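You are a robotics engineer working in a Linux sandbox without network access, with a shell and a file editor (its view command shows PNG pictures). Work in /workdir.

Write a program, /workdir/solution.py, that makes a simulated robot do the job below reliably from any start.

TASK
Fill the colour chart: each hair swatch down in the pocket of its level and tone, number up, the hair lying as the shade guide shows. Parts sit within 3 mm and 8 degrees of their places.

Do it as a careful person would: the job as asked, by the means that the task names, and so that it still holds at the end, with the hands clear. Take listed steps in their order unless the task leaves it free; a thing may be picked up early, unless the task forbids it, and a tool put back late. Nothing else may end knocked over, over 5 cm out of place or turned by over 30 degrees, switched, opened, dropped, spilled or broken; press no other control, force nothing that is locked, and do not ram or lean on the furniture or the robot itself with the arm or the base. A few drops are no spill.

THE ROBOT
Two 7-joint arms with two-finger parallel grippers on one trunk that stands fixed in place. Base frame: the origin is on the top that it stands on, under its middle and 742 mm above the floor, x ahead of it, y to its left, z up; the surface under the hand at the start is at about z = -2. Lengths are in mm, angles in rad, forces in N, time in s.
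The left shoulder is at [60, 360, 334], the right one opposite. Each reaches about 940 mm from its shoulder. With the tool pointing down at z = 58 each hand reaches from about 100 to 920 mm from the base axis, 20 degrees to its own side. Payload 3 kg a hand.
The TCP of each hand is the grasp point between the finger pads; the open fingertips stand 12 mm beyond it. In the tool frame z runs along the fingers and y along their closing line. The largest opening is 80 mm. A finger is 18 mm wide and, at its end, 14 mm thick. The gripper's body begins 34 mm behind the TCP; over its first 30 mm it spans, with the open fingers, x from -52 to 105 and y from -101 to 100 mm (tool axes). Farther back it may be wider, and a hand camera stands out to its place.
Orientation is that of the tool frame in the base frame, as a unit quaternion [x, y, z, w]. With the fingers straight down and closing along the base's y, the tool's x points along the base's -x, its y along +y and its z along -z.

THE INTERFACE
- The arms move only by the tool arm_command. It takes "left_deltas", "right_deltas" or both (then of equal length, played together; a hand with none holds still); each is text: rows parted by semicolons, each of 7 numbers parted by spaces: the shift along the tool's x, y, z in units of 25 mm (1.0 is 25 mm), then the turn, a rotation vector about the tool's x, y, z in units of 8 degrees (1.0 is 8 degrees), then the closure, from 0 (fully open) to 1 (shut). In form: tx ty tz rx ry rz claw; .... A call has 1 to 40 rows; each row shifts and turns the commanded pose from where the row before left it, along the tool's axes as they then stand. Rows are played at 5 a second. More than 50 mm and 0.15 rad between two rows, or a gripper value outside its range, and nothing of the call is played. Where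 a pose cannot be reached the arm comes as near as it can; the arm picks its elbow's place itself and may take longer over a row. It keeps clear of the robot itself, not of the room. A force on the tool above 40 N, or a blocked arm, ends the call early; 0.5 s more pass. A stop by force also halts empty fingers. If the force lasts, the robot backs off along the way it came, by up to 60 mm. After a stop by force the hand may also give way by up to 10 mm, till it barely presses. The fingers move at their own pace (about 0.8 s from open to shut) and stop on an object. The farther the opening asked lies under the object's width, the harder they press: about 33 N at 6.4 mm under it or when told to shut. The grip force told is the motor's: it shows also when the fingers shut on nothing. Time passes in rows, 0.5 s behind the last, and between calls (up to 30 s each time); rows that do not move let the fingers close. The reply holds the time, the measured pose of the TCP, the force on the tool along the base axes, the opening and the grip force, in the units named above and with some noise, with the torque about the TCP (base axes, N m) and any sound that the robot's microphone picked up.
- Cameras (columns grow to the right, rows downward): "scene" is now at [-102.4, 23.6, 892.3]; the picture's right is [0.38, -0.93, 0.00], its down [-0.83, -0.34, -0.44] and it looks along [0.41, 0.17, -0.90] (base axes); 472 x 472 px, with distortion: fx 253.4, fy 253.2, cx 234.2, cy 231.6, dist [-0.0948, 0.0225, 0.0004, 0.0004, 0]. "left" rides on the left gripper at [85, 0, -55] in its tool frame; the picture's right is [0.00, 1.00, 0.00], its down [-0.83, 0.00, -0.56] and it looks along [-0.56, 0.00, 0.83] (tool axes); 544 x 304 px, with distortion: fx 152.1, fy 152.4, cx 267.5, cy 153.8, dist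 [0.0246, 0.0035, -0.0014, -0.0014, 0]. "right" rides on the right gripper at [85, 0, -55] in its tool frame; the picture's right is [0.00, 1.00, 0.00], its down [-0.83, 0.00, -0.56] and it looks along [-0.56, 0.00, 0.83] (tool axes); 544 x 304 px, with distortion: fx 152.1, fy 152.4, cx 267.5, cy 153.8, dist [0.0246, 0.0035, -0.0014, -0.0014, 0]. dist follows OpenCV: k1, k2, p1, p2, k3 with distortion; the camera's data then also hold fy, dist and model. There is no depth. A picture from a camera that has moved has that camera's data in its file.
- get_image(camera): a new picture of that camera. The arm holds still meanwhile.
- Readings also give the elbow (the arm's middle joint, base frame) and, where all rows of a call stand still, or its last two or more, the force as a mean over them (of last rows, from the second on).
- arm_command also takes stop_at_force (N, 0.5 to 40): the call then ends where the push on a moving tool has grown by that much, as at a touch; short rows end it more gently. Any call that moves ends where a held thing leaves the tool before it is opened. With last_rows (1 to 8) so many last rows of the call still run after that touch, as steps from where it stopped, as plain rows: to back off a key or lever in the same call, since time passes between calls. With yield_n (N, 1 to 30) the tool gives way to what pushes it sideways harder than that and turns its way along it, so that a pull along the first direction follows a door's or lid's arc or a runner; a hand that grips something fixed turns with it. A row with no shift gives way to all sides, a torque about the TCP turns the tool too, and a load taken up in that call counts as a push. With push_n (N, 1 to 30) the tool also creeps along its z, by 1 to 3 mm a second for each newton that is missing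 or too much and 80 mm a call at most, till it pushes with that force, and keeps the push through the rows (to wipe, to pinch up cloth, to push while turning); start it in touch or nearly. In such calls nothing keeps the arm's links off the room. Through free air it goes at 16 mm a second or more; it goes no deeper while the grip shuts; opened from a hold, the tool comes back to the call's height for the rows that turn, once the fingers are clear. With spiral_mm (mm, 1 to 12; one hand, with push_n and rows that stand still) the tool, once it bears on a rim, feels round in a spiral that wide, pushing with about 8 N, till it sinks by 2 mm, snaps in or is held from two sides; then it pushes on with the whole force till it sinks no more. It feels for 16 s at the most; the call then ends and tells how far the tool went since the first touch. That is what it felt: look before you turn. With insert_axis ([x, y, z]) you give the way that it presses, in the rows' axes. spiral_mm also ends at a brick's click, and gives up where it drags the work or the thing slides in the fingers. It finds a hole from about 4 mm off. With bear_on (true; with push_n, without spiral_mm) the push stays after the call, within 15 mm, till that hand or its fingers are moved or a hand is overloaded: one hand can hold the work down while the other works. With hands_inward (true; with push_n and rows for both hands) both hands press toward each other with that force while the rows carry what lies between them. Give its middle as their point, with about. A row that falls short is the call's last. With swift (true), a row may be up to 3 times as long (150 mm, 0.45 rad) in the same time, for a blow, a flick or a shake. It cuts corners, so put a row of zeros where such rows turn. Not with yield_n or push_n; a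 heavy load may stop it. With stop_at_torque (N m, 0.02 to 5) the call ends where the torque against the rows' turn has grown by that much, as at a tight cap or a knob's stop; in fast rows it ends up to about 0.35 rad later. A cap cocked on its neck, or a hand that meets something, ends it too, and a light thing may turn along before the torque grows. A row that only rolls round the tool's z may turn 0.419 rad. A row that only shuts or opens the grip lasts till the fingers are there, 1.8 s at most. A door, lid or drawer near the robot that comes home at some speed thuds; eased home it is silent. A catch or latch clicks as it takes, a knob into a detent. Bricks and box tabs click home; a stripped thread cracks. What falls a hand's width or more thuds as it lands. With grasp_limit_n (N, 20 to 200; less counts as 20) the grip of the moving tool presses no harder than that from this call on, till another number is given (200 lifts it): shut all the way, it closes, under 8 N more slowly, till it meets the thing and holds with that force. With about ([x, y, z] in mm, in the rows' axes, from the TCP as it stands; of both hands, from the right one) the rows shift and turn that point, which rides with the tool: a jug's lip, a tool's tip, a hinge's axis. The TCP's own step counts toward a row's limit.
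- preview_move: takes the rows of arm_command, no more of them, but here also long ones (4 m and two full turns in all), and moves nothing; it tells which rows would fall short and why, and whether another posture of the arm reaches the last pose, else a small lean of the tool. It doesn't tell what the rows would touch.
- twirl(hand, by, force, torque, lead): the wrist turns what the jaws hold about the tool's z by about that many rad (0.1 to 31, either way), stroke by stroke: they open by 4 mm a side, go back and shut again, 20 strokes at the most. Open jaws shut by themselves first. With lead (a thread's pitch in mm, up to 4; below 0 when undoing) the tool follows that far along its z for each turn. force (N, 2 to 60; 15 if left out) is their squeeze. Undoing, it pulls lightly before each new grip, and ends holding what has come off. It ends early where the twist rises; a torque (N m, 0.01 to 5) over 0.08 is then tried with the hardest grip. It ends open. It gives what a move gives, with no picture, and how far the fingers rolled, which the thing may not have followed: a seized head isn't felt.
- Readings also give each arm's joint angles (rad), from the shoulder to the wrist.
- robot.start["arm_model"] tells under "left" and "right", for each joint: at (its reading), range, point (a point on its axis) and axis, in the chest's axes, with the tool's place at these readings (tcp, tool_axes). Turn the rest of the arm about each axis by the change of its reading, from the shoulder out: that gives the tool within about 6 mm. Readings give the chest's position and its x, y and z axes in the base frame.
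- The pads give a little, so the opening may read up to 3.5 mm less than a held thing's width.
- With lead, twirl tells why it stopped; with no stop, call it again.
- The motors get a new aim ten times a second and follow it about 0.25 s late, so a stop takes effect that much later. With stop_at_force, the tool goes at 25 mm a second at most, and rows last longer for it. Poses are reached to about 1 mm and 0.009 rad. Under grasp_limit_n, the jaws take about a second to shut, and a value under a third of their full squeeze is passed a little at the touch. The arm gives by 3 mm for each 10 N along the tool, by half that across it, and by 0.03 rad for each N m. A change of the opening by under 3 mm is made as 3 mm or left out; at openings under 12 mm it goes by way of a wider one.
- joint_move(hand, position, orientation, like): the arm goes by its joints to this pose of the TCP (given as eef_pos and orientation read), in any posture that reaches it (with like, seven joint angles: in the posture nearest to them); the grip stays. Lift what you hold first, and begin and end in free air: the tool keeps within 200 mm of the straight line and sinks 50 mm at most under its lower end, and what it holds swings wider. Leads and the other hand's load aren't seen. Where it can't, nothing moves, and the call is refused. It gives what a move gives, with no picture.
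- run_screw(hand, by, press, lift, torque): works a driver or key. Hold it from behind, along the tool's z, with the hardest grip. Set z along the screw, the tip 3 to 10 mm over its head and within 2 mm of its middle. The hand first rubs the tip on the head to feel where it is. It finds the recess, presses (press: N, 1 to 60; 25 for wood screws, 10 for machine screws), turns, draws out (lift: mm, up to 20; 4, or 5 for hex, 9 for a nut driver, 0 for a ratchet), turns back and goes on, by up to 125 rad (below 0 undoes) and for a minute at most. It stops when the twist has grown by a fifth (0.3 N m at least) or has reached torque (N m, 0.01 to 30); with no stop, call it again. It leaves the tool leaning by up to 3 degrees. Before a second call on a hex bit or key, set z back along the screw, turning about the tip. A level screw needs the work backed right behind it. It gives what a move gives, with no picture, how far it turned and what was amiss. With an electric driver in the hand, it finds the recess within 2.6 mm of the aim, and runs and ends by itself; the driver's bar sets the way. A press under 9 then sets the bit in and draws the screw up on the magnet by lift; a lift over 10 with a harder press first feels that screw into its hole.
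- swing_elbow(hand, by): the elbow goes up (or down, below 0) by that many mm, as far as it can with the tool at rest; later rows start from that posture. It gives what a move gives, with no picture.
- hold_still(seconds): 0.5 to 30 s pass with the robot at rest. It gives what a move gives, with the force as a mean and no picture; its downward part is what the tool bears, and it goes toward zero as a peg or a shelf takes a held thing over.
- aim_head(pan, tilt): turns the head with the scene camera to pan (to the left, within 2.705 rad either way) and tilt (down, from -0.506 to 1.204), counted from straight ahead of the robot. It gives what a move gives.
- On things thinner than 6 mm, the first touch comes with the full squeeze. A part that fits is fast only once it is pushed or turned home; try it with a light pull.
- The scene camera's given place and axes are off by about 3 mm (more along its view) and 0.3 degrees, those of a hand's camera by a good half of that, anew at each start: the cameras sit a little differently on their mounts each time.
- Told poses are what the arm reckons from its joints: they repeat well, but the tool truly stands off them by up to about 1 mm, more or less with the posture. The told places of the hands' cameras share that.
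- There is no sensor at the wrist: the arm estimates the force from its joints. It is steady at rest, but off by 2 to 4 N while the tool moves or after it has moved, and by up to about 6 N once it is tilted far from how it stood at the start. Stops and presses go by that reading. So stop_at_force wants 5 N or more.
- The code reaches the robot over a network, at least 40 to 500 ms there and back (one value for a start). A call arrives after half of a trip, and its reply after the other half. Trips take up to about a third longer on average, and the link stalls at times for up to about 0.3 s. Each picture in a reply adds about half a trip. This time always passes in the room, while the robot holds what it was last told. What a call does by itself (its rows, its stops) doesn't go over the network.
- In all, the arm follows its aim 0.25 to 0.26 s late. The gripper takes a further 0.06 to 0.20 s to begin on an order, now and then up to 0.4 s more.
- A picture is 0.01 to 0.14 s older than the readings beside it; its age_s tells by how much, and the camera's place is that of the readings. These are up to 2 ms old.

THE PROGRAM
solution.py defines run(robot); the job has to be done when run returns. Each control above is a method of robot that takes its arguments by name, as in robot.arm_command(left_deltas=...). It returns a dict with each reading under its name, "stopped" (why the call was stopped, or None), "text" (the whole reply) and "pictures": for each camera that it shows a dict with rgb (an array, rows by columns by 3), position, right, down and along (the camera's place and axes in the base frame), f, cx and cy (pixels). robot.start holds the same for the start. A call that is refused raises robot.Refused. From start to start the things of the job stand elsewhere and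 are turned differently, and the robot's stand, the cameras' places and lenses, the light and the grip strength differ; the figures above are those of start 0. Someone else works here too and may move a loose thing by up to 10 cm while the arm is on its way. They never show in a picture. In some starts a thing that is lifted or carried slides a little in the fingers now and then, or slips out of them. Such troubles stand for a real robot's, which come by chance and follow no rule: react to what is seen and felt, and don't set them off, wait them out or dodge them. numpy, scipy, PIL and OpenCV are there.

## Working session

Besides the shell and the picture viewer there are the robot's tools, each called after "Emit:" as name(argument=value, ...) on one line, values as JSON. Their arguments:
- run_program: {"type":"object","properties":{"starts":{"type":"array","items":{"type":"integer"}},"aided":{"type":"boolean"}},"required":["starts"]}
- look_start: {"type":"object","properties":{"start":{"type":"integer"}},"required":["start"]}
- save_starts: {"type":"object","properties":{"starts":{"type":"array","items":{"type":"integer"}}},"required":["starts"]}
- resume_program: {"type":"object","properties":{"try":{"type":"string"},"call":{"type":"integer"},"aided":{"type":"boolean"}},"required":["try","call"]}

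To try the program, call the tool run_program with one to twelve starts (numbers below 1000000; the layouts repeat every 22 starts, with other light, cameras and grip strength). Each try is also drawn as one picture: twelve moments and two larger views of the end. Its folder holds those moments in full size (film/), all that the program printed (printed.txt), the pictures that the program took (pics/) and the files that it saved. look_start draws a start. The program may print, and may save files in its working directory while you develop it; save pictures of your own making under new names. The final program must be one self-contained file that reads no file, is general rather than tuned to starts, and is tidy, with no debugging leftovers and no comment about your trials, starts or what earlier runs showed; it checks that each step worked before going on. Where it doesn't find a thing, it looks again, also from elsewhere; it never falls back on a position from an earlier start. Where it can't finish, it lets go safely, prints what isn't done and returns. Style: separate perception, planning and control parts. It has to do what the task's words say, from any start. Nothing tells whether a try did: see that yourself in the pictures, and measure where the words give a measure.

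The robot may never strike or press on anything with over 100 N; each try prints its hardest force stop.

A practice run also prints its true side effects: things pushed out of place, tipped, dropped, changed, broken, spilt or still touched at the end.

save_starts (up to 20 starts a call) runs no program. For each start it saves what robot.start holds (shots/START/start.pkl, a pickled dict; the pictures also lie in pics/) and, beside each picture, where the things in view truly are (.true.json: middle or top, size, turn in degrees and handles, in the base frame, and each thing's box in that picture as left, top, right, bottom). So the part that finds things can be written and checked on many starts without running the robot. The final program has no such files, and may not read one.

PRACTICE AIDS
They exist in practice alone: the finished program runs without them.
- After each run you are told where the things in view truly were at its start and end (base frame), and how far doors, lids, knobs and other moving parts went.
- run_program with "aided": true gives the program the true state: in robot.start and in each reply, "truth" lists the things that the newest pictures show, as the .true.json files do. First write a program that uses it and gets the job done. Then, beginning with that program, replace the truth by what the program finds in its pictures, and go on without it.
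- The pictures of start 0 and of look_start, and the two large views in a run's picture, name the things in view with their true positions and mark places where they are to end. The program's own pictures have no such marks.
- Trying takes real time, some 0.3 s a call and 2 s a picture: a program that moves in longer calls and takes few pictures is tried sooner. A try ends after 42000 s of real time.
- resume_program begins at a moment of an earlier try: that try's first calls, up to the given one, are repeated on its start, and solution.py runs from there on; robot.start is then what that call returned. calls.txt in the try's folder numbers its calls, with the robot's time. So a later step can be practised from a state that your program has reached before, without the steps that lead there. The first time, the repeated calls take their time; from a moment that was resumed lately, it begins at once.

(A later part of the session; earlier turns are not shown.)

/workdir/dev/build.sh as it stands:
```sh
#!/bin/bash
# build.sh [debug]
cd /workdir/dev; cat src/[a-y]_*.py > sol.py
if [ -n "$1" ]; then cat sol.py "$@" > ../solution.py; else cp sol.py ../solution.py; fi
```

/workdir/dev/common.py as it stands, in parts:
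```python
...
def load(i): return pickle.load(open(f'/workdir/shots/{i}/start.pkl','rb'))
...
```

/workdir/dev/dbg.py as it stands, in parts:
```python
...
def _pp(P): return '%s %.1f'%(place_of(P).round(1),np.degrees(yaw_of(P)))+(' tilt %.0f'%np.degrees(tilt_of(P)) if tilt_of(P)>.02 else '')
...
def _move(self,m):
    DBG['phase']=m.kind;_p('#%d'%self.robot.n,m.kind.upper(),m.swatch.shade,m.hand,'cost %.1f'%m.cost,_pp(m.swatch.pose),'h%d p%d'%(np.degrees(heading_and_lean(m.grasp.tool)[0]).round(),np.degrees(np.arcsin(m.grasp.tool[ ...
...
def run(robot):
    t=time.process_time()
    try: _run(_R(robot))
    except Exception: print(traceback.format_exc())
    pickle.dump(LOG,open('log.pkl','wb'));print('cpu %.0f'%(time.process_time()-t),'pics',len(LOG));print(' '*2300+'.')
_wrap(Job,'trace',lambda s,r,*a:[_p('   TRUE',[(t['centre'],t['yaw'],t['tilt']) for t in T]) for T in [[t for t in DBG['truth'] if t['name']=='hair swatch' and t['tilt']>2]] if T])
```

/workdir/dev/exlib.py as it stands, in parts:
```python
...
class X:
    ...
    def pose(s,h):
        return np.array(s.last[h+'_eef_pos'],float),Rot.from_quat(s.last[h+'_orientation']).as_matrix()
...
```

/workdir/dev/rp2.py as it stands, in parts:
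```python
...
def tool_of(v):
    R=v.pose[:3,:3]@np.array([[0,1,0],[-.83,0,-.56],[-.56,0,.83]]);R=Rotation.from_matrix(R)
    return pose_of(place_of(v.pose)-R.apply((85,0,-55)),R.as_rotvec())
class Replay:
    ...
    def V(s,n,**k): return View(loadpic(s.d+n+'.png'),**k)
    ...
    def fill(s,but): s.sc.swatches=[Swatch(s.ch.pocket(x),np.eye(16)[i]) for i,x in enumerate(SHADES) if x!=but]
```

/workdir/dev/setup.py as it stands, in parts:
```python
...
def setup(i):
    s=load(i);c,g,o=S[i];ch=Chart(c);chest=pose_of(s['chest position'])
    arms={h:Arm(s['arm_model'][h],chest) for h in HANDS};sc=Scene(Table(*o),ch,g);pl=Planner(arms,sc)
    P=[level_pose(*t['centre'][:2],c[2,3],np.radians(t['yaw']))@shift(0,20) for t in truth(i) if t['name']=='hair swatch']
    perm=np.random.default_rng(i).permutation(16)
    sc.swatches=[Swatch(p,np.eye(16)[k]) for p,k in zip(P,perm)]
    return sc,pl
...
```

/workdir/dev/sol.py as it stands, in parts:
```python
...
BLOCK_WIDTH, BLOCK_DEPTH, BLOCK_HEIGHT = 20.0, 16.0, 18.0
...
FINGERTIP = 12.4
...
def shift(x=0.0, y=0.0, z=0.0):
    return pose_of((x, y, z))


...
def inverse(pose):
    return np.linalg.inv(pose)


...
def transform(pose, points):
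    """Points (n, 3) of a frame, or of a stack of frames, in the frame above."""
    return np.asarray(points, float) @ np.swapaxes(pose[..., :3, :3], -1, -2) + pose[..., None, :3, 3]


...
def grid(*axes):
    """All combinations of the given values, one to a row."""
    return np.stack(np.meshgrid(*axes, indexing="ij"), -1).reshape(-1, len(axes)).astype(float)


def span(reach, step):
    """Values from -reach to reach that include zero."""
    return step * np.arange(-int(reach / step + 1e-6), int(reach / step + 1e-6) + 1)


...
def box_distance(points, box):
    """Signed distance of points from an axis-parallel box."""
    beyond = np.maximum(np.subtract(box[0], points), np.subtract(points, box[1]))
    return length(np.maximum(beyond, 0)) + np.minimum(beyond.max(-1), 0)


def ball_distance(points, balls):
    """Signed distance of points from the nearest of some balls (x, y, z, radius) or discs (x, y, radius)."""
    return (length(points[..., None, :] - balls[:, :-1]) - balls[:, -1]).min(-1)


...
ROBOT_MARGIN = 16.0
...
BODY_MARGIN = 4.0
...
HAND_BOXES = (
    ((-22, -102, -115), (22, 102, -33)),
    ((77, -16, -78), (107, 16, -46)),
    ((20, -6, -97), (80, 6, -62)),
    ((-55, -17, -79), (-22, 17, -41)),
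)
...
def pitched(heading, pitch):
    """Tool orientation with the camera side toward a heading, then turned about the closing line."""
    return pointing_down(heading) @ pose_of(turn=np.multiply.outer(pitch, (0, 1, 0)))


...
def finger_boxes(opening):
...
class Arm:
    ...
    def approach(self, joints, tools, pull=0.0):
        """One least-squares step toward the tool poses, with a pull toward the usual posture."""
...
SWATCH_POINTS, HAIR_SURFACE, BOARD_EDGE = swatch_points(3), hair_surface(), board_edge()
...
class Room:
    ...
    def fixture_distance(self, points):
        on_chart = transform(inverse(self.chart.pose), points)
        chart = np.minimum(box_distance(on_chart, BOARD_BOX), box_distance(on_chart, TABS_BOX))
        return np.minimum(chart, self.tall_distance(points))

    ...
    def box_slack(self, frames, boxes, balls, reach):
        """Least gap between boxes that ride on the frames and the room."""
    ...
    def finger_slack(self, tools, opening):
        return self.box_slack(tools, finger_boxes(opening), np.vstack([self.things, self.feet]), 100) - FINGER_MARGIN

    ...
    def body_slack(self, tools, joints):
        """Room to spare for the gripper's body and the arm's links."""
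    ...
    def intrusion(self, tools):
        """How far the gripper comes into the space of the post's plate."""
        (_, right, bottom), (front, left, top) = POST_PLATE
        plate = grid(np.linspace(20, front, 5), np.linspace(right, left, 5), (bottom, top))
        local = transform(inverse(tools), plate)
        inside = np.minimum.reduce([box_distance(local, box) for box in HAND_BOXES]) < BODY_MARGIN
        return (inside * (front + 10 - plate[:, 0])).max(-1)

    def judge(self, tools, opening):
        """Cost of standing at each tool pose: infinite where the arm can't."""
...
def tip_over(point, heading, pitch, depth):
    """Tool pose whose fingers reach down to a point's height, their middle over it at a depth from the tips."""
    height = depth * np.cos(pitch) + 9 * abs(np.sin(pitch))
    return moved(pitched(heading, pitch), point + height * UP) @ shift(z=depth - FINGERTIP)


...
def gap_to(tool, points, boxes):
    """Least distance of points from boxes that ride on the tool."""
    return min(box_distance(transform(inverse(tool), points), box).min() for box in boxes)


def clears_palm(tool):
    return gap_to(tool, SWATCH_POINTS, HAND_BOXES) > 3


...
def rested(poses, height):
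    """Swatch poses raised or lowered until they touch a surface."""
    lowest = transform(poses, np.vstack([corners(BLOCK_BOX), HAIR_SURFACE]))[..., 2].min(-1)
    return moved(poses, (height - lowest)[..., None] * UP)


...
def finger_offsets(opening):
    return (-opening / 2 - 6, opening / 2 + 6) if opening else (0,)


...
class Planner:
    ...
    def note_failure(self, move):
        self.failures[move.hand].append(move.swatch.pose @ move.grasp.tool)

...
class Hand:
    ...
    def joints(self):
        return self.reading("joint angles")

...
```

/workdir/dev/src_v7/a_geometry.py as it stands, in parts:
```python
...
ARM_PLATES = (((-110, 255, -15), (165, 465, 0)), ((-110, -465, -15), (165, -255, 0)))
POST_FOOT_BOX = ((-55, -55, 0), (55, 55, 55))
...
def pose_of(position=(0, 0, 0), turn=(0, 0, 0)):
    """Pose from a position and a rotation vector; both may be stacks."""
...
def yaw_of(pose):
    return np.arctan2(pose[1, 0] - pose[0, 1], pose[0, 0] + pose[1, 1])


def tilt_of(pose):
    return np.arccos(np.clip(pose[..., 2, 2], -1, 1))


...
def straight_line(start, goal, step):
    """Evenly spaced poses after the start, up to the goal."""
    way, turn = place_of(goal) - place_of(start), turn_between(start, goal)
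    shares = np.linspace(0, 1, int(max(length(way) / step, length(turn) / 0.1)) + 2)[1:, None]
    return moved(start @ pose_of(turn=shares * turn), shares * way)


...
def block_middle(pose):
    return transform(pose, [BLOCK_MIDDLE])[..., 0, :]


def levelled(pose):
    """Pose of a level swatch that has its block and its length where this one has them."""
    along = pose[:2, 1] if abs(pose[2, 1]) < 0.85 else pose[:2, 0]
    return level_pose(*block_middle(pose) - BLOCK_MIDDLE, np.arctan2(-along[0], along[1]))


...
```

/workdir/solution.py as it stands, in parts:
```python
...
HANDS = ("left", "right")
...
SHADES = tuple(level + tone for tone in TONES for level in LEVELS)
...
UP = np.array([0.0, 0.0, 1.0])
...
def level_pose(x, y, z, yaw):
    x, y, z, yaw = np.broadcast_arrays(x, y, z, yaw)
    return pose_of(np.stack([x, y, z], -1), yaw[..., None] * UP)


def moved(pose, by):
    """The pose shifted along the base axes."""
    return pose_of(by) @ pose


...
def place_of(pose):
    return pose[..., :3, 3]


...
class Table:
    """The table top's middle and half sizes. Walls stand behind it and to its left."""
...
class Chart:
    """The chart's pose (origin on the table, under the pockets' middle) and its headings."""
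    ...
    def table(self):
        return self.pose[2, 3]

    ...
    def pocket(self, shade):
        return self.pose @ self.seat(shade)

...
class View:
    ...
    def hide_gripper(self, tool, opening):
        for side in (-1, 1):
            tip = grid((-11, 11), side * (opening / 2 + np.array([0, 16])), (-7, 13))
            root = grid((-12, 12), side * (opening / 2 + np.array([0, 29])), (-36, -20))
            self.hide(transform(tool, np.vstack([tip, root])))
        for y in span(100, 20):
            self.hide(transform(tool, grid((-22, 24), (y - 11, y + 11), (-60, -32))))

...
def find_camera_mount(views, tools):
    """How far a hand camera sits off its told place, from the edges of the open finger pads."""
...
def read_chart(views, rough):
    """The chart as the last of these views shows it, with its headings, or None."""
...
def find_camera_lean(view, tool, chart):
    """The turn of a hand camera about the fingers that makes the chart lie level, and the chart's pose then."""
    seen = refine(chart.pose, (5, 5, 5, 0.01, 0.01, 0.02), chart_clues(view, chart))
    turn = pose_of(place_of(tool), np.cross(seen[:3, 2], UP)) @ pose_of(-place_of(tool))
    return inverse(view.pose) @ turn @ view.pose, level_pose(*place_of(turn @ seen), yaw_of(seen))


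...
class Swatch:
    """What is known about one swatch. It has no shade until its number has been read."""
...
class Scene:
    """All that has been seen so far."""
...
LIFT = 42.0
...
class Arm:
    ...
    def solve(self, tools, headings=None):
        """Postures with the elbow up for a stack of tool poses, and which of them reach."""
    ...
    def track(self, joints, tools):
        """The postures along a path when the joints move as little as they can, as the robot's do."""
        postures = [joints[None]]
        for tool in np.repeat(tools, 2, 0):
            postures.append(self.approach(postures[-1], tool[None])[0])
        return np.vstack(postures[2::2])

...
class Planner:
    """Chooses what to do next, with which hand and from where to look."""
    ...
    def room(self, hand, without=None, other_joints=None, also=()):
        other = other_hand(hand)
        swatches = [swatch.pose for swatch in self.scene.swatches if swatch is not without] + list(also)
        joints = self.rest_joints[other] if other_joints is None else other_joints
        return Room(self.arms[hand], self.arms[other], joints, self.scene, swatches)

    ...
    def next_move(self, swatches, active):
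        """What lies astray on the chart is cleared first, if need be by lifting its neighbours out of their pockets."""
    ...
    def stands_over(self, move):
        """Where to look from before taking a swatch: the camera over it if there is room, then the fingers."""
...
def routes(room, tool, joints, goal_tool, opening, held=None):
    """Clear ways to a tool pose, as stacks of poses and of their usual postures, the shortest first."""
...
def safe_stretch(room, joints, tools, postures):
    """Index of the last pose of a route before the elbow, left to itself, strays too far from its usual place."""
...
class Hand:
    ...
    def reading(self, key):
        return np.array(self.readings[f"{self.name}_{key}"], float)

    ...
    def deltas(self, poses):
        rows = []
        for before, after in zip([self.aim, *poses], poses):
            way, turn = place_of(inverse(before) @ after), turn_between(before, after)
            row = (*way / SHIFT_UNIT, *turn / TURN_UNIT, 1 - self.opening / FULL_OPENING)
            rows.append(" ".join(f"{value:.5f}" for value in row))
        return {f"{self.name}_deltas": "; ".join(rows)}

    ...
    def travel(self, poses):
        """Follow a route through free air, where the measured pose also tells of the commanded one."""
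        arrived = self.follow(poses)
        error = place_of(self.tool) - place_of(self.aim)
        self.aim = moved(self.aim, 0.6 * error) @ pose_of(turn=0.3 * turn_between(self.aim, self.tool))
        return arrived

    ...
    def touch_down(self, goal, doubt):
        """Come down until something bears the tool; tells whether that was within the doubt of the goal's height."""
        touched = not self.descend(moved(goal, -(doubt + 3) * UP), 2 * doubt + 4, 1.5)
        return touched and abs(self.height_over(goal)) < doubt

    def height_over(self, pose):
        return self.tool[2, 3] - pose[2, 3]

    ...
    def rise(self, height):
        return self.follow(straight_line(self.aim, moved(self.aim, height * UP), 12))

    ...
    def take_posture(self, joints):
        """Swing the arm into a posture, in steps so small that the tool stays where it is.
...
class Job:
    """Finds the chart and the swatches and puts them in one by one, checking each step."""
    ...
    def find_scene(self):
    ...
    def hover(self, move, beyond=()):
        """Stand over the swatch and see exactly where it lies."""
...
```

```bash
cd /workdir/dev; sed -n 543,562p ../runs/035_start2440/calls.txt | tr '\n' ';'; cat > mkres.py <<'EOF'
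# mkres.py RUN LAYOUT LACKING_SHADE [extra.py] -> res.py : scene of an earlier try, for resume_program
from rp2 import *
import pickle,base64
r=Replay(sys.argv[1],int(sys.argv[2]));st=load(int(sys.argv[2]))
M={}
for h in HANDS:
    ns=[n for n in r.N[3:12] if n.endswith(h)]
    vs=[r.V('000_'+h),r.V(ns[0])];m=find_camera_mount(vs,[tool_of(v) for v in vs])
    for n in ns:
        v=r.V(n,mount=m,blur=r.B[h]);t=tool_of(r.V(n));v.hide_gripper(t,80);c=read_chart([v],r.ch.pose)
        if c: lean,cp=find_camera_lean(v,t,c);M[h]=(m@lean).tolist();break
D=dict(model=st['arm_model'],chart=cp.tolist(),guide=r.sc.guide.tolist(),table=(r.sc.table.pose.tolist(),r.sc.table.half.tolist()),M=M,B={k:float(v) for k,v in r.B.items()},but=sys.argv[3])
open('res.py','w').write('''
RES=%r
_init=Job.__init__
def _i(s,robot):
    st=dict(robot.hold_still(seconds=0.5));st['arm_model']=RES['model'];robot.start=st;_init(s,robot)
Job.__init__=_i
def _fs2(s):
    ch=Chart(np.array(RES['chart']));s.scene=Scene(Table(*map(np.array,RES['table'])),ch,np.array(RES['guide']));s.planner=Planner(s.arms,s.scene)
    for h in HANDS: s.hands[h].mount=np.array(RES['M'][h]);s.hands[h].blur=RES['B'][h];s.hands[h].opening=s.hands[h].width
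    s.scene.swatches=[Swatch(ch.pocket(x),np.eye(16)[i]-1) for i,x in enumerate(SHADES) if x not in RES['but'].split(',')]
Job.find_scene=_fs2
'''%D)
print({h:place_of(np.array(M[h])) for h in M},place_of(cp))
EOF
python mkres.py 035_start2440 20 8.1; cat > ex13.py <<'EOF'
def _fc(s):
    s.find_scene();pl=s.planner
    w=Swatch(level_pose(80.5,253.5,-8.5,np.radians(-71)),np.eye(16)[2]-1);s.scene.swatches.append(w)
    hand=s.hands['left']
    m=pl.next_move(s.scene.swatches,None);_move(s,m);hand.opening=m.grasp.opening
    tool=w.pose@m.grasp.tool;beyond=[moved(tool,LIFT*UP),tool,m.target@m.grasp.tool]
    stand=pl.stands_over(m)[0];room=pl.room('left',other_joints=s.hands['right'].joints)
    print('joints',hand.joints,'usual',room.arm.solve(np.array(beyond))[0])
    for route,post in itertools.islice(routes(room,hand.tool,hand.joints,stand,80),2):
        tools=np.array([*route,*beyond]);post=np.vstack([post[:-1],room.arm.solve(tools[len(route)-1:])[0]])
        print(len(tools),'safe',safe_stretch(room,hand.joints,tools,post),'tracked',room.arm.track(hand.joints,tools)[-2])
        print(s.robot.r.preview_move(**hand.deltas(tools[1:][np.unique(np.linspace(0,len(tools)-2,40).round().astype(int))]))['text'][:900])
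    hand.travel(route[1:-6]);print('at',place_of(hand.tool),hand.joints,post[len(route)-7])
    print(s.robot.r.preview_move(**hand.deltas(tools[len(route)-6:]))['text'][:600])
    hand.take_posture(post[len(route)-7]);print(hand.joints)
    print(s.robot.r.preview_move(**hand.deltas(tools[len(route)-6:]))['text'][:600])
    hand.travel(route[-6:]);hand.take_posture(post[len(route)-1]);print(hand.joints)
    print(s.robot.r.preview_move(**hand.deltas(np.array(beyond)))['text'][:600])
    for k in range(3):
        try: s.hover(m)
        except Setback as e: print(e);break
        g=w.pose@m.grasp.tool;print('touch',_pp(w.pose),hand.reading('ft_force'),hand.touch_down(g,4),hand.height_over(g),hand.reading('ft_force'));hand.rise(LIFT-hand.height_over(g))
Job.fill_chart=_fc
Job.park=lambda s,n=None:None
EOF
./build.sh dbg.py res.py ex13.py
```

```text
543 976.9 s get_image;544 985.8 s joint_move;545 986.8 s joint_move;546 986.9 s preview_move;547 995.6 s arm_command;548 998.6 s arm_command;549 999.9 s joint_move;550 1001.0 s joint_move;551 1003.0 s arm_command;552 1004.2 s joint_move;553 1005.4 s joint_move;554 1006.0 s preview_move;555 1006.3 s preview_move;556 1007.4 s preview_move;557 1008.2 s arm_command;558 1011.0 s preview_move;559 1019.7 s arm_command;560 1023.0 s arm_command;561 1023.1 s get_image;562 1031.5 s joint_move;{'left': array([ 0.85, -0.  ,  0.64]), 'right': array([ 0.41, -0.22, -2.18])} [342.99 -63.68  -6.14]
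```

Emit:
resume_program(try="035_start2440", call=553)

```text
start 2440: the program ran to its end; ended at 1034 s after 24 calls; force stops 0; side effects: none; picture: runs/036_start2440/film.png
truly, at the start (base frame, mm): hair swatch middle [485.0, -15.0, 2.0], turned -143.0 degrees; hair swatch middle [411.0, -235.0, 2.0], turned 66.0 degrees; hair swatch middle [62.0, 247.0, 2.0], turned -71.0 degrees; hair swatch middle [157.0, -232.0, 2.0], turned 110.0 degrees; hair swatch middle [216.0, 143.0, 2.0], turned -20.0 degrees; hair swatch middle [349.0, -376.0, 2.0], turned 83.0 degrees; hair swatch middle [489.0, -460.0, 2.0], turned 163.0 degrees; hair swatch middle [378.0, 205.0, 2.0], turned -175.0 degrees; hair swatch middle [209.0, 319.0, 2.0], turned 78.0 degrees; hair swatch middle [143.0, 246.0, 2.0], turned 127.0 degrees; hair swatch middle [362.0, -302.0, 2.0], turned 97.0 degrees; hair swatch middle [92.0, 71.0, 2.0], turned -63.0 degrees; hair swatch middle [308.0, -443.0, 2.0], turned -81.0 degrees; hair swatch middle [358.0, 328.0, 2.0], turned 118.0 degrees; hair swatch middle [506.0, -221.0, 2.0], turned 107.0 degrees; hair swatch middle [430.0, 137.0, 2.0], turned 81.0 degrees
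truly, at the end (base frame, mm): hair swatch middle [414.0, 19.0, 12.0], turned -80.0 degrees; hair swatch middle [421.0, -26.0, 12.0], turned -81.0 degrees; hair swatch middle [62.0, 247.0, 2.0], turned -71.0 degrees; hair swatch middle [438.0, -117.0, 12.0], turned -80.0 degrees; hair swatch middle [345.0, 8.0, 12.0], turned -81.0 degrees; hair swatch middle [354.0, -38.0, 12.0], turned -80.0 degrees; hair swatch middle [362.0, -84.0, 12.0], turned -81.0 degrees; hair swatch middle [370.0, -128.0, 12.0], turned -80.0 degrees; hair swatch middle [277.0, -5.0, 12.0], turned -81.0 degrees; hair swatch middle [285.0, -50.0, 12.0], turned -80.0 degrees; hair swatch middle [293.0, -96.0, 12.0], turned -79.0 degrees; hair swatch middle [301.0, -140.0, 12.0], turned -80.0 degrees; hair swatch middle [209.0, -17.0, 12.0], turned -80.0 degrees; hair swatch middle [217.0, -63.0, 12.0], turned -80.0 degrees; hair swatch middle [225.0, -108.0, 12.0], turned -81.0 degrees; hair swatch middle [233.0, -153.0, 12.0], turned -80.0 degrees
...  row 4 (row 4: the arm would meet the robot's body; short by 7.0 mm and 0.0 rad; another posture of the arm reaches the last pose)
there is no clear way
Not in their pockets: 8.1.
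cpu 12 pics 1
                                                                                                                                                                                                                                                                                                                                                                                                                                                                                                                                                                                                                                                                                                                                                                                                                                                                                                                                                                                                                                                                                                                                                                                                                                                                                                                                                                                                                                                                                                                                                                                                                                                                                                                                                                                                                                                                                                                                                                                                                                                                                                                                                                                                                                                                                                                                                                                            .
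```

```bash
cd /workdir/dev; cut -c1-700 ../runs/036_start2440/printed.txt | grep -v '^ *$'; sed -i "s/print(' '\*2300+'.')/None/" dbg.py
```

```text
1005.7 #1 DRAG 8.1 left cost 18.2 [ 80.5 253.5  -8.5] -71.0 h150 p52 op80 turn0 [148.4 194.5  -8.5] -71.0
joints [-0.1  -0.77 -0.01  2.34  0.    1.57  0.  ] usual [[ 1.49  0.14 -0.02  2.94 -0.28  0.97 -0.03]
 [ 1.54  0.34 -0.07  2.89 -0.29  0.83  0.  ]
 [ 1.39  0.4  -0.1   2.69 -0.42  0.95 -0.08]]
31 safe 28 tracked [ 0.6   0.47  0.66  2.84 -0.74  1.01  0.34]
left hand would fall short: row 27, 28, 29 (row 27: the arm would meet the robot's body; short by 23.0 mm and 0.0 rad; another posture of the arm reaches the last pose)
32 safe 31 tracked [ 0.61  0.47  0.66  2.85 -0.73  1.01  0.33]
left hand would fall short: row 28, 29, 30 (row 28: the arm would meet the robot's body; short by 26.0 mm and 0.0 rad; another posture of the arm reaches the last pose)
at [257.1 212.2 182. ] [ 0.43 -0.24  0.65  2.8  -0.46  1.28 -0.46] [ 1.01 -0.18  0.04  2.78 -0.56  1.34 -0.36]
left hand would fall short: row 6, 7, 8 (row 6: the arm would meet the robot's body; short by 20.0 mm and 0.0 rad; another posture of the arm reaches the last pose)
1021.5    posture left [257.1 212.2 182. ] 0.648 -> 0.454 0.44 
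1022.7    posture left [257.1 212.2 182. ] 0.454 -> 0.265 0.24 
1023.9    posture left [257.1 212.2 182. ] 0.265 -> 0.086 0.04 
[ 0.96 -0.19  0.09  2.79 -0.55  1.34 -0.37]
left hand would fall short: row 6, 7, 8 (row 6: the arm would meet the robot's body; short by 24.0 mm and 0.0 rad; another posture of the arm reaches the last pose)
1025.0    STOP #6 out of reach, approached as far as the arm can: row 6 (row 6: the arm would meet the robot's body; short by 24.0 mm and 0.0 rad)
r [126.1, 232.8, 75.9] [0.0, 1.2, -1.2] 79.4
[ 1.12  0.08  0.27  2.94 -0.36  1.03 -0.03]
left hand would fall short: row 1, 2 (row 1: the arm would meet the robot's body; short by 23.0 mm and 0.0 rad; another posture of the arm reaches the last pose)
1027.0    PREVIEW left hand would fall short: row 1 (row 1: the arm would meet the robot's body; short by 23.0 mm and 0.0 rad; another posture of the arm reaches the last pose) ... row 1 (row 1: the arm would meet the robot's body; short by 23.0 mm and 0.0 rad; another posture of the arm reaches the last pose)
1028.6    read 8.1(0.99/1.2/0.9) 1.2s
1028.6    STOP #11 out of reach, approached as far as the arm can: row 2 (row 2: the arm would meet the robot's body; short by 4.0 mm and 0.0 rad)
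ri [105.9, 232.8, 56.3] [0.6, 1.1, 0.2] 79.4
touch [ 79.3 253.   -6.1] -71.4 [ 0.   1.4 -0.3] False 34.63150055336072 [0.6 1.1 0.2]
1032.8    PREVIEW left hand would fall short: row 3 (row 3: the arm would meet the robot's body; short by 42.0 mm and 0.0 rad; another posture of the arm reaches the last pose) ... row 3 (row 3: the arm would meet the robot's body; short by 42.0 mm and 0.0 rad; another posture of the arm reaches the last pose)
1032.8    PREVIEW left hand would fall short: row 2 (row 2: the arm would meet the robot's body; short by 4.0 mm and 0.0 rad; another posture of the arm reaches the last pose) ...  row 2 (row 2: the arm would meet the robot's body; short by 4.0 mm and 0.0 rad; another posture of the arm reaches the last pose)
1032.8    PREVIEW left hand would fall short: row 4 (row 4: the arm would meet the robot's body; short by 7.0 mm and 0.0 rad; another posture of the arm reaches the last pose) ...  row 4 (row 4: the arm would meet the robot's body; short by 7.0 mm and 0.0 rad; another posture of the arm reaches the last pose)
there is no clear way
Not in their pockets: 8.1.
cpu 12 pics 1
```

```bash
cd /workdir/dev; cat > ex13.py <<'EOF'
def swung(arm,tool,joints,j3):
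    J=joints[None].copy()
    for _ in range(40):
        J[0,2]+=np.clip(j3-J[0,2],-.1,.1)
        for _ in range(2): J=arm.approach(J,tool[None])[0]
    return J[0]
def _fc(s):
    s.find_scene();pl=s.planner
    w=Swatch(level_pose(80.5,253.5,-7,np.radians(-71)),np.eye(16)[2]-1);s.scene.swatches.append(w)
    hand=s.hands['left'];ms=[]
    for k in range(2): m=pl.next_move(s.scene.swatches,None);_move(s,m);pl.note_failure(m);ms.append(m)
    m=ms[0];hand.opening=80;room=pl.room('left',other_joints=s.hands['right'].joints)
    route,post=next(routes(room,hand.tool,hand.joints,pl.stands_over(m)[0],80))
    hand.travel(route[1:-3])
    for j3 in (.6,.3,0,-.3,-.6,-.9):
        J=swung(room.arm,hand.tool,hand.joints,j3);hand.take_posture(J)
        for m in ms:
            tool=w.pose@m.grasp.tool;H=moved(tool,LIFT*UP)
            T=np.vstack([straight_line(hand.aim,H,15),straight_line(H,tool,5),straight_line(tool,m.target@m.grasp.tool,15)])
            Q=room.arm.track(hand.joints,T)
            print('R',j3,hand.joints,len(T),Q[-7],'slack',room.body_slack(T,Q).min().round(),s.robot.r.preview_move(**hand.deltas(T))['text'][:200])
Job.fill_chart=_fc
Job.park=lambda s,n=None:None
EOF
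./build.sh dbg.py res.py ex13.py; grep -n -A8 'def straight_line' src/a_geometry.py
```

```text
126:def straight_line(start, goal, step):
127-    """Evenly spaced poses after the start, up to the goal."""
128-    way, turn = place_of(goal) - place_of(start), turn_between(start, goal)
129-    shares = np.linspace(0, 1, int(max(length(way) / step, length(turn) / 0.1)) + 2)[1:, None]
130-    return moved(start @ pose_of(turn=shares * turn), shares * way)
131-
132-
133-def length(vectors):
134-    return np.linalg.norm(vectors, axis=-1)
```

Emit:
resume_program(try="035_start2440", call=553)

```text
start 2440: the program ran to its end; ended at 1036 s after 25 calls; force stops 0; side effects: none; picture: runs/037_start2440/film.png
truly, at the start (base frame, mm): hair swatch middle [485.0, -15.0, 2.0], turned -143.0 degrees; hair swatch middle [411.0, -235.0, 2.0], turned 66.0 degrees; hair swatch middle [62.0, 247.0, 2.0], turned -71.0 degrees; hair swatch middle [157.0, -232.0, 2.0], turned 110.0 degrees; hair swatch middle [216.0, 143.0, 2.0], turned -20.0 degrees; hair swatch middle [349.0, -376.0, 2.0], turned 83.0 degrees; hair swatch middle [489.0, -460.0, 2.0], turned 163.0 degrees; hair swatch middle [378.0, 205.0, 2.0], turned -175.0 degrees; hair swatch middle [209.0, 319.0, 2.0], turned 78.0 degrees; hair swatch middle [143.0, 246.0, 2.0], turned 127.0 degrees; hair swatch middle [362.0, -302.0, 2.0], turned 97.0 degrees; hair swatch middle [92.0, 71.0, 2.0], turned -63.0 degrees; hair swatch middle [308.0, -443.0, 2.0], turned -81.0 degrees; hair swatch middle [358.0, 328.0, 2.0], turned 118.0 degrees; hair swatch middle [506.0, -221.0, 2.0], turned 107.0 degrees; hair swatch middle [430.0, 137.0, 2.0], turned 81.0 degrees
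truly, at the end (base frame, mm): hair swatch middle [414.0, 19.0, 12.0], turned -80.0 degrees; hair swatch middle [421.0, -26.0, 12.0], turned -81.0 degrees; hair swatch middle [62.0, 247.0, 2.0], turned -71.0 degrees; hair swatch middle [438.0, -117.0, 12.0], turned -80.0 degrees; hair swatch middle [345.0, 8.0, 12.0], turned -81.0 degrees; hair swatch middle [354.0, -38.0, 12.0], turned -80.0 degrees; hair swatch middle [362.0, -84.0, 12.0], turned -81.0 degrees; hair swatch middle [370.0, -128.0, 12.0], turned -80.0 degrees; hair swatch middle [277.0, -5.0, 12.0], turned -81.0 degrees; hair swatch middle [285.0, -50.0, 12.0], turned -80.0 degrees; hair swatch middle [293.0, -96.0, 12.0], turned -79.0 degrees; hair swatch middle [301.0, -140.0, 12.0], turned -80.0 degrees; hair swatch middle [209.0, -17.0, 12.0], turned -80.0 degrees; hair swatch middle [217.0, -63.0, 12.0], turned -80.0 degrees; hair swatch middle [225.0, -108.0, 12.0], turned -81.0 degrees; hair swatch middle [233.0, -153.0, 12.0], turned -80.0 degrees
 meet the robot's body; short by 5.0 mm and 0.0 rad; another posture of the arm reaches the last pose)
R 0 [ 1.07 -0.09  0.16  2.9  -0.44  1.19 -0.19] 28 [1.23 0.35 0.26 2.88 0.18 0.82 0.09] slack 3.0 left hand would fall short: row 12 (row 12: the arm would meet the robot's body; short by 9.0 mm and 0.035 rad; another posture of the arm reaches the last pose)
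1028.6    posture left [183.7 223.5 123.4] 0.162 -> 0.019 -0.07 
1030.1    posture left [183.7 223.5 123.4] 0.019 -> -0.272 -0.3 
R -0.3 [ 1.49 -0.09 -0.27  2.9  -0.47  1.2  -0.16] 23 [ 1.61  0.34 -0.15  2.86 -0.28  0.84 -0.04] slack 1.0 left hand would fall short: row 6, 7 (row 6: the arm would meet the robot's body; short by 5.0 mm and 0.0 rad; another posture of the arm reaches the last pose)
R -0.3 [ 1.49 -0.09 -0.27  2.9  -0.47  1.2  -0.16] 28 [ 1.65  0.34 -0.07  2.87  0.38  0.86 -0.06] slack -3.0 left hand would fall short: row 12 (row 12: the arm would meet the robot's body; short by 8.0 mm and 0.017 rad; another posture of the arm reaches the last pose)
1031.3    posture left [183.8 223.4 123.5] -0.272 -> -0.271 -0.44 
1032.6    posture left [183.8 223.4 123.5] -0.271 -> -0.541 -0.6 
R -0.6 [ 1.75 -0.1  -0.54  2.9  -0.5   1.22 -0.14] 23 [ 1.87  0.36 -0.35  2.87 -0.14  0.82 -0.14] slack 1.0 left hand would fall short: row 6, 7, 8, 9, 10, 11, 12, 13, 14, 15, 16 (row 6: the arm would meet the robot's body; short by 4.0 mm and 0.0 rad; another posture of the arm reaches the last pose)
R -0.6 [ 1.75 -0.1  -0.54  2.9  -0.5   1.22 -0.14] 28 [ 1.91  0.36 -0.28  2.86  0.5   0.89 -0.14] slack -11.0 left hand would fall short: row 12, 18, 19, 20, 21 (row 12: the arm would meet the robot's body; short by 8.0 mm and 0.017 rad; another posture of the arm reaches the last pose)
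1033.7    posture left [183.8 223.3 123.5] -0.541 -> -0.653 -0.72 
1035.0    posture left [183.8 223.3 123.5] -0.653 -> -0.752 -0.9 
R -0.9 [ 1.95 -0.12 -0.75  2.9  -0.52  1.23 -0.12] 23 [ 2.06  0.39 -0.49  2.87 -0.03  0.81 -0.23] slack 1.0 left hand would fall short: row 6, 7, 10, 11, 12, 13, 14, 15, 16 (row 6: the arm would meet the robot's body; short by 4.0 mm and 0.0 rad; another posture of the arm reaches the last pose)
R -0.9 [ 1.95 -0.12 -0.75  2.9  -0.52  1.23 -0.12] 28 [ 2.11  0.39 -0.43  2.85  0.59  0.93 -0.21] slack -18.0 left hand would fall short: row 12 (row 12: the arm would meet the robot's body; short by 7.0 mm and 0.017 rad; another posture of the arm reaches the last pose)
Not in their pockets: 8.1.
cpu 12 pics 0
```

```bash
cd /workdir/dev; grep -v posture\ left ../runs/037_start2440/printed.txt | cut -c1-330; ./build.sh; md5sum ../solution.py
```

```text
1005.7 #1 DRAG 8.1 left cost 18.1 [ 80.5 253.5  -7. ] -71.0 h150 p52 op80 turn0 [148.4 194.5  -7. ] -71.0
1005.7 #1 DRAG 8.1 left cost 18.9 [ 80.5 253.5  -7. ] -71.0 h180 p52 op80 turn0 [168.8 236.3  -7. ] -71.0
R 0.6 [ 0.61 -0.11  0.64  2.91 -0.39  1.17 -0.23] 23 [ 0.74  0.42  0.54  2.83 -0.66  0.98  0.25] slack 1.0 left hand would fall short: row 6, 7, 8, 9, 10, 11, 12, 13, 14, 15, 16 (row 6: the arm would meet the robot's body; short by 5.0 mm and 0.0 rad; another posture of the arm reaches the last pose)
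R 0.6 [ 0.61 -0.11  0.64  2.91 -0.39  1.17 -0.23] 28 [ 0.81  0.42  0.56  2.88 -0.08  0.81  0.29] slack 3.0 left hand would fall short: row 12 (row 12: the arm would meet the robot's body; short by 8.0 mm and 0.017 rad; another posture of the arm reaches the last pose)
R 0.3 [ 0.81 -0.1   0.42  2.91 -0.41  1.18 -0.21] 23 [ 0.93  0.38  0.39  2.84 -0.57  0.94  0.18] slack 1.0 left hand would fall short: row 6, 7 (row 6: the arm would meet the robot's body; short by 5.0 mm and 0.0 rad; another posture of the arm reaches the last pose)
R 0.3 [ 0.81 -0.1   0.42  2.91 -0.41  1.18 -0.21] 28 [0.99 0.38 0.44 2.88 0.04 0.81 0.2 ] slack 3.0 left hand would fall short: row 12, 14, 15, 16, 17, 18, 19, 20, 21 (row 12: the arm would meet the robot's body; short by 8.0 mm and 0.017 rad; another posture of the arm reaches the last pose)
R 0 [ 1.07 -0.09  0.16  2.9  -0.44  1.19 -0.19] 23 [ 1.18  0.35  0.19  2.85 -0.47  0.89  0.1 ] slack 1.0 left hand would fall short: row 6, 7, 8, 9, 10, 11, 12, 13, 14, 15, 16 (row 6: the arm would meet the robot's body; short by 5.0 mm and 0.0 rad; another posture of the arm reaches the last pose)
R 0 [ 1.07 -0.09  0.16  2.9  -0.44  1.19 -0.19] 28 [1.23 0.35 0.26 2.88 0.18 0.82 0.09] slack 3.0 left hand would fall short: row 12 (row 12: the arm would meet the robot's body; short by 9.0 mm and 0.035 rad; another posture of the arm reaches the last pose)
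R -0.3 [ 1.49 -0.09 -0.27  2.9  -0.47  1.2  -0.16] 23 [ 1.61  0.34 -0.15  2.86 -0.28  0.84 -0.04] slack 1.0 left hand would fall short: row 6, 7 (row 6: the arm would meet the robot's body; short by 5.0 mm and 0.0 rad; another posture of the arm reaches the last pose)
R -0.3 [ 1.49 -0.09 -0.27  2.9  -0.47  1.2  -0.16] 28 [ 1.65  0.34 -0.07  2.87  0.38  0.86 -0.06] slack -3.0 left hand would fall short: row 12 (row 12: the arm would meet the robot's body; short by 8.0 mm and 0.017 rad; another posture of the arm reaches the last pose)
R -0.6 [ 1.75 -0.1  -0.54  2.9  -0.5   1.22 -0.14] 23 [ 1.87  0.36 -0.35  2.87 -0.14  0.82 -0.14] slack 1.0 left hand would fall short: row 6, 7, 8, 9, 10, 11, 12, 13, 14, 15, 16 (row 6: the arm would meet the robot's body; short by 4.0 mm and 0.0 rad; another posture of the arm reaches the last pose)
R -0.6 [ 1.75 -0.1  -0.54  2.9  -0.5   1.22 -0.14] 28 [ 1.91  0.36 -0.28  2.86  0.5   0.89 -0.14] slack -11.0 left hand would fall short: row 12, 18, 19, 20, 21 (row 12: the arm would meet the robot's body; short by 8.0 mm and 0.017 rad; another posture of the arm reaches the last pose)
R -0.9 [ 1.95 -0.12 -0.75  2.9  -0.52  1.23 -0.12] 23 [ 2.06  0.39 -0.49  2.87 -0.03  0.81 -0.23] slack 1.0 left hand would fall short: row 6, 7, 10, 11, 12, 13, 14, 15, 16 (row 6: the arm would meet the robot's body; short by 4.0 mm and 0.0 rad; another posture of the arm reaches the last pose)
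R -0.9 [ 1.95 -0.12 -0.75  2.9  -0.52  1.23 -0.12] 28 [ 2.11  0.39 -0.43  2.85  0.59  0.93 -0.21] slack -18.0 left hand would fall short: row 12 (row 12: the arm would meet the robot's body; short by 7.0 mm and 0.017 rad; another posture of the arm reaches the last pose)
Not in their pockets: 8.1.
cpu 12 pics 0
2468b5a84f2ed931741439fe232d0862  ../solution.py
```

```bash
cd /workdir/dev; cat > tmp3.py <<'EOF'
from rp2 import *
r=Replay('035_start2440',20);r.fill('8.1');sc,pl=r.sc,r.pl
w=Swatch(level_pose(80.5,253.5,sc.chart.table,np.radians(-71)),np.eye(16)[2]);sc.swatches.append(w)
block = grid(span(10, 2), span(8, 2), [BLOCK_HEIGHT + 3])
G=[]
for op in (0,40,80):
  for point, side, (h, p) in itertools.product(((0,-19,13),(0,-24,12),(0,-29,10.5)), finger_offsets(op), grid(range(0,360,5),(0,-20,-27,-33,-38,30,44,52,58,64,70))):
    tool = moved(pitched(*np.radians((h,p))), point) @ shift(9 * np.sign(p), side, -FINGERTIP)
    if gap_to(tool, block, finger_boxes(op)) > 1 and clears_palm(tool): G.append(('drag',op,h,p,point[1],side,tool))
for y,p,fl,sl in grid((0,-8,-15,-21,-26,-29),(0,-15,-26,-31,20,32,44,52,58,64,70),(-90,90),range(-50,51,10)):
    tool = tip_over(np.array([0, y, 2.5]), *np.radians((fl+sl,p)), 4)
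    if clears_palm(tool): G.append(('tug',40,fl+sl,p,y,0,tool))
for hand in HANDS:
  room=pl.room(hand,w);out=[]
  for op in (0,40,80):
    g=[x for x in G if x[1]==op];T=w.pose@np.array([x[-1] for x in g]);S=[];C=[]
    for t in (T,moved(T,LIFT*UP)):
        J,ok=room.arm.solve(t);f=room.box_slack(moved(t,8*UP),finger_boxes(op),room.feet,100)
        S.append(np.where(ok,np.minimum(room.body_slack(t,J),f),-99));C.append(room.judge(t,op))
    S=np.min(S,0);C=np.max(C,0)
    out+=[(S[i],C[i],g[i][:6],J[i]) for i in range(len(g)) if np.isfinite(C[i])]
  print(hand,len(out),collections.Counter((o[2][0],o[2][3]) for o in out))
  for kind in ('drag','tug'):
   for p in sorted({o[2][3] for o in out}):
    for o in sorted([o for o in out if o[2][0]==kind and o[2][3]==p],key=lambda o:-o[0])[:2]: print('  %.1f cost %.1f'%o[:2],*o[2],o[3])
print(room.arm.low,room.arm.high)
EOF
python tmp3.py
```

```text
left 14 Counter({('drag', np.float64(52.0)): 14})
  3.6 cost 2.6 drag 40 200.0 52.0 -29 -26.0 [1.33 0.14 0.03 2.96 0.46 0.94 0.03]
  3.6 cost 2.3 drag 40 195.0 52.0 -29 -26.0 [1.38 0.14 0.03 2.96 0.41 0.95 0.03]
right 0 Counter()
[-2.8  -1.67 -2.8   0.16 -2.8  -0.52 -3.59] [2.8  1.67 2.8  2.98 2.8  3.06 2.02]
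```

```bash
cd /workdir/dev; cat > tmp4.py <<'EOF'
exec(open('tmp3.py').read().split('for hand in HANDS')[0])
def parts(s,tools,joints):
    arm=s.arm;o={}
    o['things']=s.box_slack(tools,HAND_BOXES,s.things,190)-BODY_MARGIN
    up=moved(tools,0*UP)
    f=lambda B:np.min([(box_distance(transform(inverse(tools),B[:,:3]),b)-B[:,3]).min(-1) for b in HAND_BOXES],0)-BODY_MARGIN
    o['h-robot']=f(s.robot);o['h-own']=f(s.own_foot)
    balls=arm.balls(joints);upper,wrist,mv=arm.links<=1,arm.links>=4,slice(3,None);local=transform(inverse(tools),balls[:,upper])
    o['h-upper']=np.hstack([box_distance(local,b)-arm.radii[upper]-ROBOT_MARGIN for b in HAND_BOXES]).min(-1)
    o['a-robot']=(ball_distance(balls[:,mv],s.robot)-arm.radii[mv]).min(-1)
    o['a-own']=(ball_distance(balls[:,wrist],s.own_foot)-arm.radii[wrist]).min(-1)
    return o
for hand in HANDS:
  room=pl.room(hand,w);out=[]
  for op in (0,40,80):
    g=[x for x in G if x[1]==op];T=w.pose@np.array([x[-1] for x in g]);k=room.finger_slack(T,op)>0
    g=[x for x,a in zip(g,k) if a];T=T[k]
    J,ok=room.arm.solve(T);P=parts(room,T,J);S=np.min([P[k] for k in P if k!='things'],0)
    ok2=room.arm.solve(moved(T,LIFT*UP))[1];I=room.intrusion(T)
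    out+=[(S[i]-50*(not ok[i]),g[i][:6],ok[i],ok2[i],{k:int(P[k][i]) for k in P},J[i],I[i]) for i in range(len(g)) if P['things'][i]>0]
  print(hand)
  for kind in ('drag','tug'):
   for p in sorted({o[1][3] for o in out}):
    for o in sorted([o for o in out if o[1][0]==kind and o[1][3]==p],key=lambda o:-o[0])[:1]:
      if o[0]>-25: print('  %.1f'%o[0],*o[1],*o[2:])
EOF
python tmp4.py
```

```text
left
  8.8 drag 80 190.0 44.0 -29 -46.0 True False {'things': 13, 'h-robot': 46, 'h-own': 8, 'h-upper': 140, 'a-robot': 14, 'a-own': 61} [ 1.49  0.27  0.11  2.96  0.56  0.68 -0.03] 0.0
  5.6 drag 40 195.0 52.0 -29 -26.0 True True {'things': 4, 'h-robot': 38, 'h-own': 5, 'h-upper': 142, 'a-robot': 10, 'a-own': 77} [ 1.31  0.35  0.1   2.9   0.44  0.8  -0.01] 0.0
right
  -20.0 drag 80 30.0 -33.0 -29 46.0 True True {'things': 3, 'h-robot': -20, 'h-own': 343, 'h-upper': 378, 'a-robot': -15, 'a-own': 229} [ 0.79  0.87  0.72  2.28 -0.   -0.1  -1.18] 0.0
  -14.5 drag 80 355.0 0.0 -29 46.0 True True {'things': 52, 'h-robot': -14, 'h-own': 386, 'h-upper': 455, 'a-robot': -13, 'a-own': 273} [ 1.66  0.68  0.    2.    0.    0.46 -0.16] 0.0
  -10.2 drag 40 205.0 44.0 -29 -26.0 True True {'things': 13, 'h-robot': -10, 'h-own': 347, 'h-upper': 386, 'a-robot': -4, 'a-own': 216} [ 0.66  1.05  0.66  2.16 -0.92 -0.24 -3.59] 0.0
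  -1.1 drag 40 205.0 52.0 -24 -26.0 True True {'things': 5, 'h-robot': -1, 'h-own': 340, 'h-upper': 383, 'a-robot': 4, 'a-own': 208} [ 0.54  1.19  0.71  2.13 -1.08 -0.29 -3.59] 0.0
```

```bash
cd /workdir/dev; nproc; sed -n 100,125p src/a_geometry.py; cat ed.py; cat > t_fallen.py <<'EOF'
# a swatch that has fallen over near its start place or on its way, all others seated: is there a plan?
from setup import *
from multiprocessing import Pool
ATT={'side':lambda r:pose_of(turn=(-.05,0,0))@pose_of(turn=(0,r.choice([-1,1])*np.pi/2,0)),'down':lambda r:pose_of(turn=(0,np.pi,0))@pose_of(turn=(-.36,0,0)),'up':lambda r:np.eye(4)}
def one(a):
    i,k=a;rng=np.random.default_rng(100*i+k);sc,pl=setup(i);w=sc.swatches[k%len(sc.swatches)]
    sc.swatches=[Swatch(sc.chart.pocket(x),np.eye(16)[j]) for j,x in enumerate(SHADES) if x!=w.shade]+[w]
    att=['side','side','down','up'][k%4];room=pl.room('left',w);p0=place_of(w.pose)
    for _ in range(500):
        share=rng.choice([0,rng.random()]);p=p0+share*(place_of(sc.chart.pocket(w.shade))-p0)+rng.normal(0,15,3)
        P=rested(level_pose(*p,rng.uniform(-np.pi,np.pi))@ATT[att](rng),sc.chart.table)
        pts=transform(P,SWATCH_POINTS);pts[:,2]=sc.chart.table+1
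        if room.fixture_distance(pts).min()>0 and min(box_distance(pts[:,:2],np.array(b)[:,:2]).min() for b in (POST_FOOT_BOX,*ARM_PLATES))>0: break
    w.pose=P;log=[]
    for n in range(7):
        m=pl.next_move([w],None);log.append('%s%s'%(m.kind,'/%d'%np.degrees(m.grasp.turn) if m.kind and m.grasp.turn else ''))
        if m.kind in(None,'insert'):break
        t=tilt_of(m.target);L=levelled(m.target)
        if m.grasp.turn:
            roll=np.sign((inverse(L)@m.target)[0,2]);new=L if t<.5 else L@pose_of(turn=(0,roll*np.pi/2,0)) if t<2.0 else L@ATT['down'](rng)
        else: new=m.target
        w.pose=rested(new,sc.chart.table)
    loc=inverse(sc.chart.pose)@levelled(P)
    return log[-1]=='insert',i,k,att,block_middle(P)[:2].round(),round(np.degrees(yaw_of(levelled(P)))),'chart',place_of(loc)[:2].round(),round(np.degrees(yaw_of(loc))),log
if __name__=='__main__':
    R=Pool().map(one,[(i,k) for i in range(22) for k in range(int(sys.argv[1]))] if len(sys.argv)==2 else eval(sys.argv[2]),1)
    for r in R:
        if not r[0] or len(sys.argv)>2: print(*r[1:])
    print(collections.Counter((r[3],r[0]) for r in R))
EOF
export OMP_NUM_THREADS=1 OPENBLAS_NUM_THREADS=1; time timeout 570 python t_fallen.py 8
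```

```text
2
def inverse(pose):
    return np.linalg.inv(pose)


def place_of(pose):
    return pose[..., :3, 3]


def yaw_of(pose):
    return np.arctan2(pose[1, 0] - pose[0, 1], pose[0, 0] + pose[1, 1])


def tilt_of(pose):
    return np.arccos(np.clip(pose[..., 2, 2], -1, 1))


def transform(pose, points):
    """Points (n, 3) of a frame, or of a stack of frames, in the frame above."""
    return np.asarray(points, float) @ np.swapaxes(pose[..., :3, :3], -1, -2) + pose[..., None, :3, 3]


def turn_between(a, b):
    """Rotation vector, in a's axes, that turns pose a into pose b."""
    return Rotation.from_matrix(a[:3, :3].T @ b[:3, :3]).as_rotvec()


def edit(f,*pairs):
    p='/workdir/dev/src/'+[n for n in __import__('os').listdir('/workdir/dev/src') if n.startswith(f+'_')][0] if len(f)==1 else f
    s=open(p).read()
    for a,b in zip(pairs[::2],pairs[1::2]):
        if isinstance(a,tuple):
            assert s.count(a[0])==1,(s.count(a[0]),a[0]);i=s.index(a[0]);j=s.index(a[1],i+1) if a[1] else len(s);s=s[:i]+b+s[j:]
        else:
            assert s.count(a)==1,(s.count(a),a);s=s.replace(a,b)
    open(p,'w').write(s)
9 5 side [ 99. -33.] 141 chart [   5. -229.] -128 ['None']
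10 0 side [501. -98.] -17 chart [ 79. 136.] 78 ['None']
13 0 side [ 220. -326.] -168 chart [ 195. -221.] -91 ['None']
14 0 side [447.  21.] 126 chart [ 42. 140.] -110 ['None']
14 4 side [ 10. -94.] 13 chart [ 379. -161.] 137 ['None']
15 1 side [  30. -163.] 117 chart [ 123. -349.] -152 ['None']
20 0 side [481.  10.] 26 chart [-45. 148.] 105 ['None']
Counter({('side', True): 81, ('down', True): 44, ('up', True): 44, ('side', False): 7})
real	3m0.:00s
user	5m47.714s
sys	0m1.350s
```

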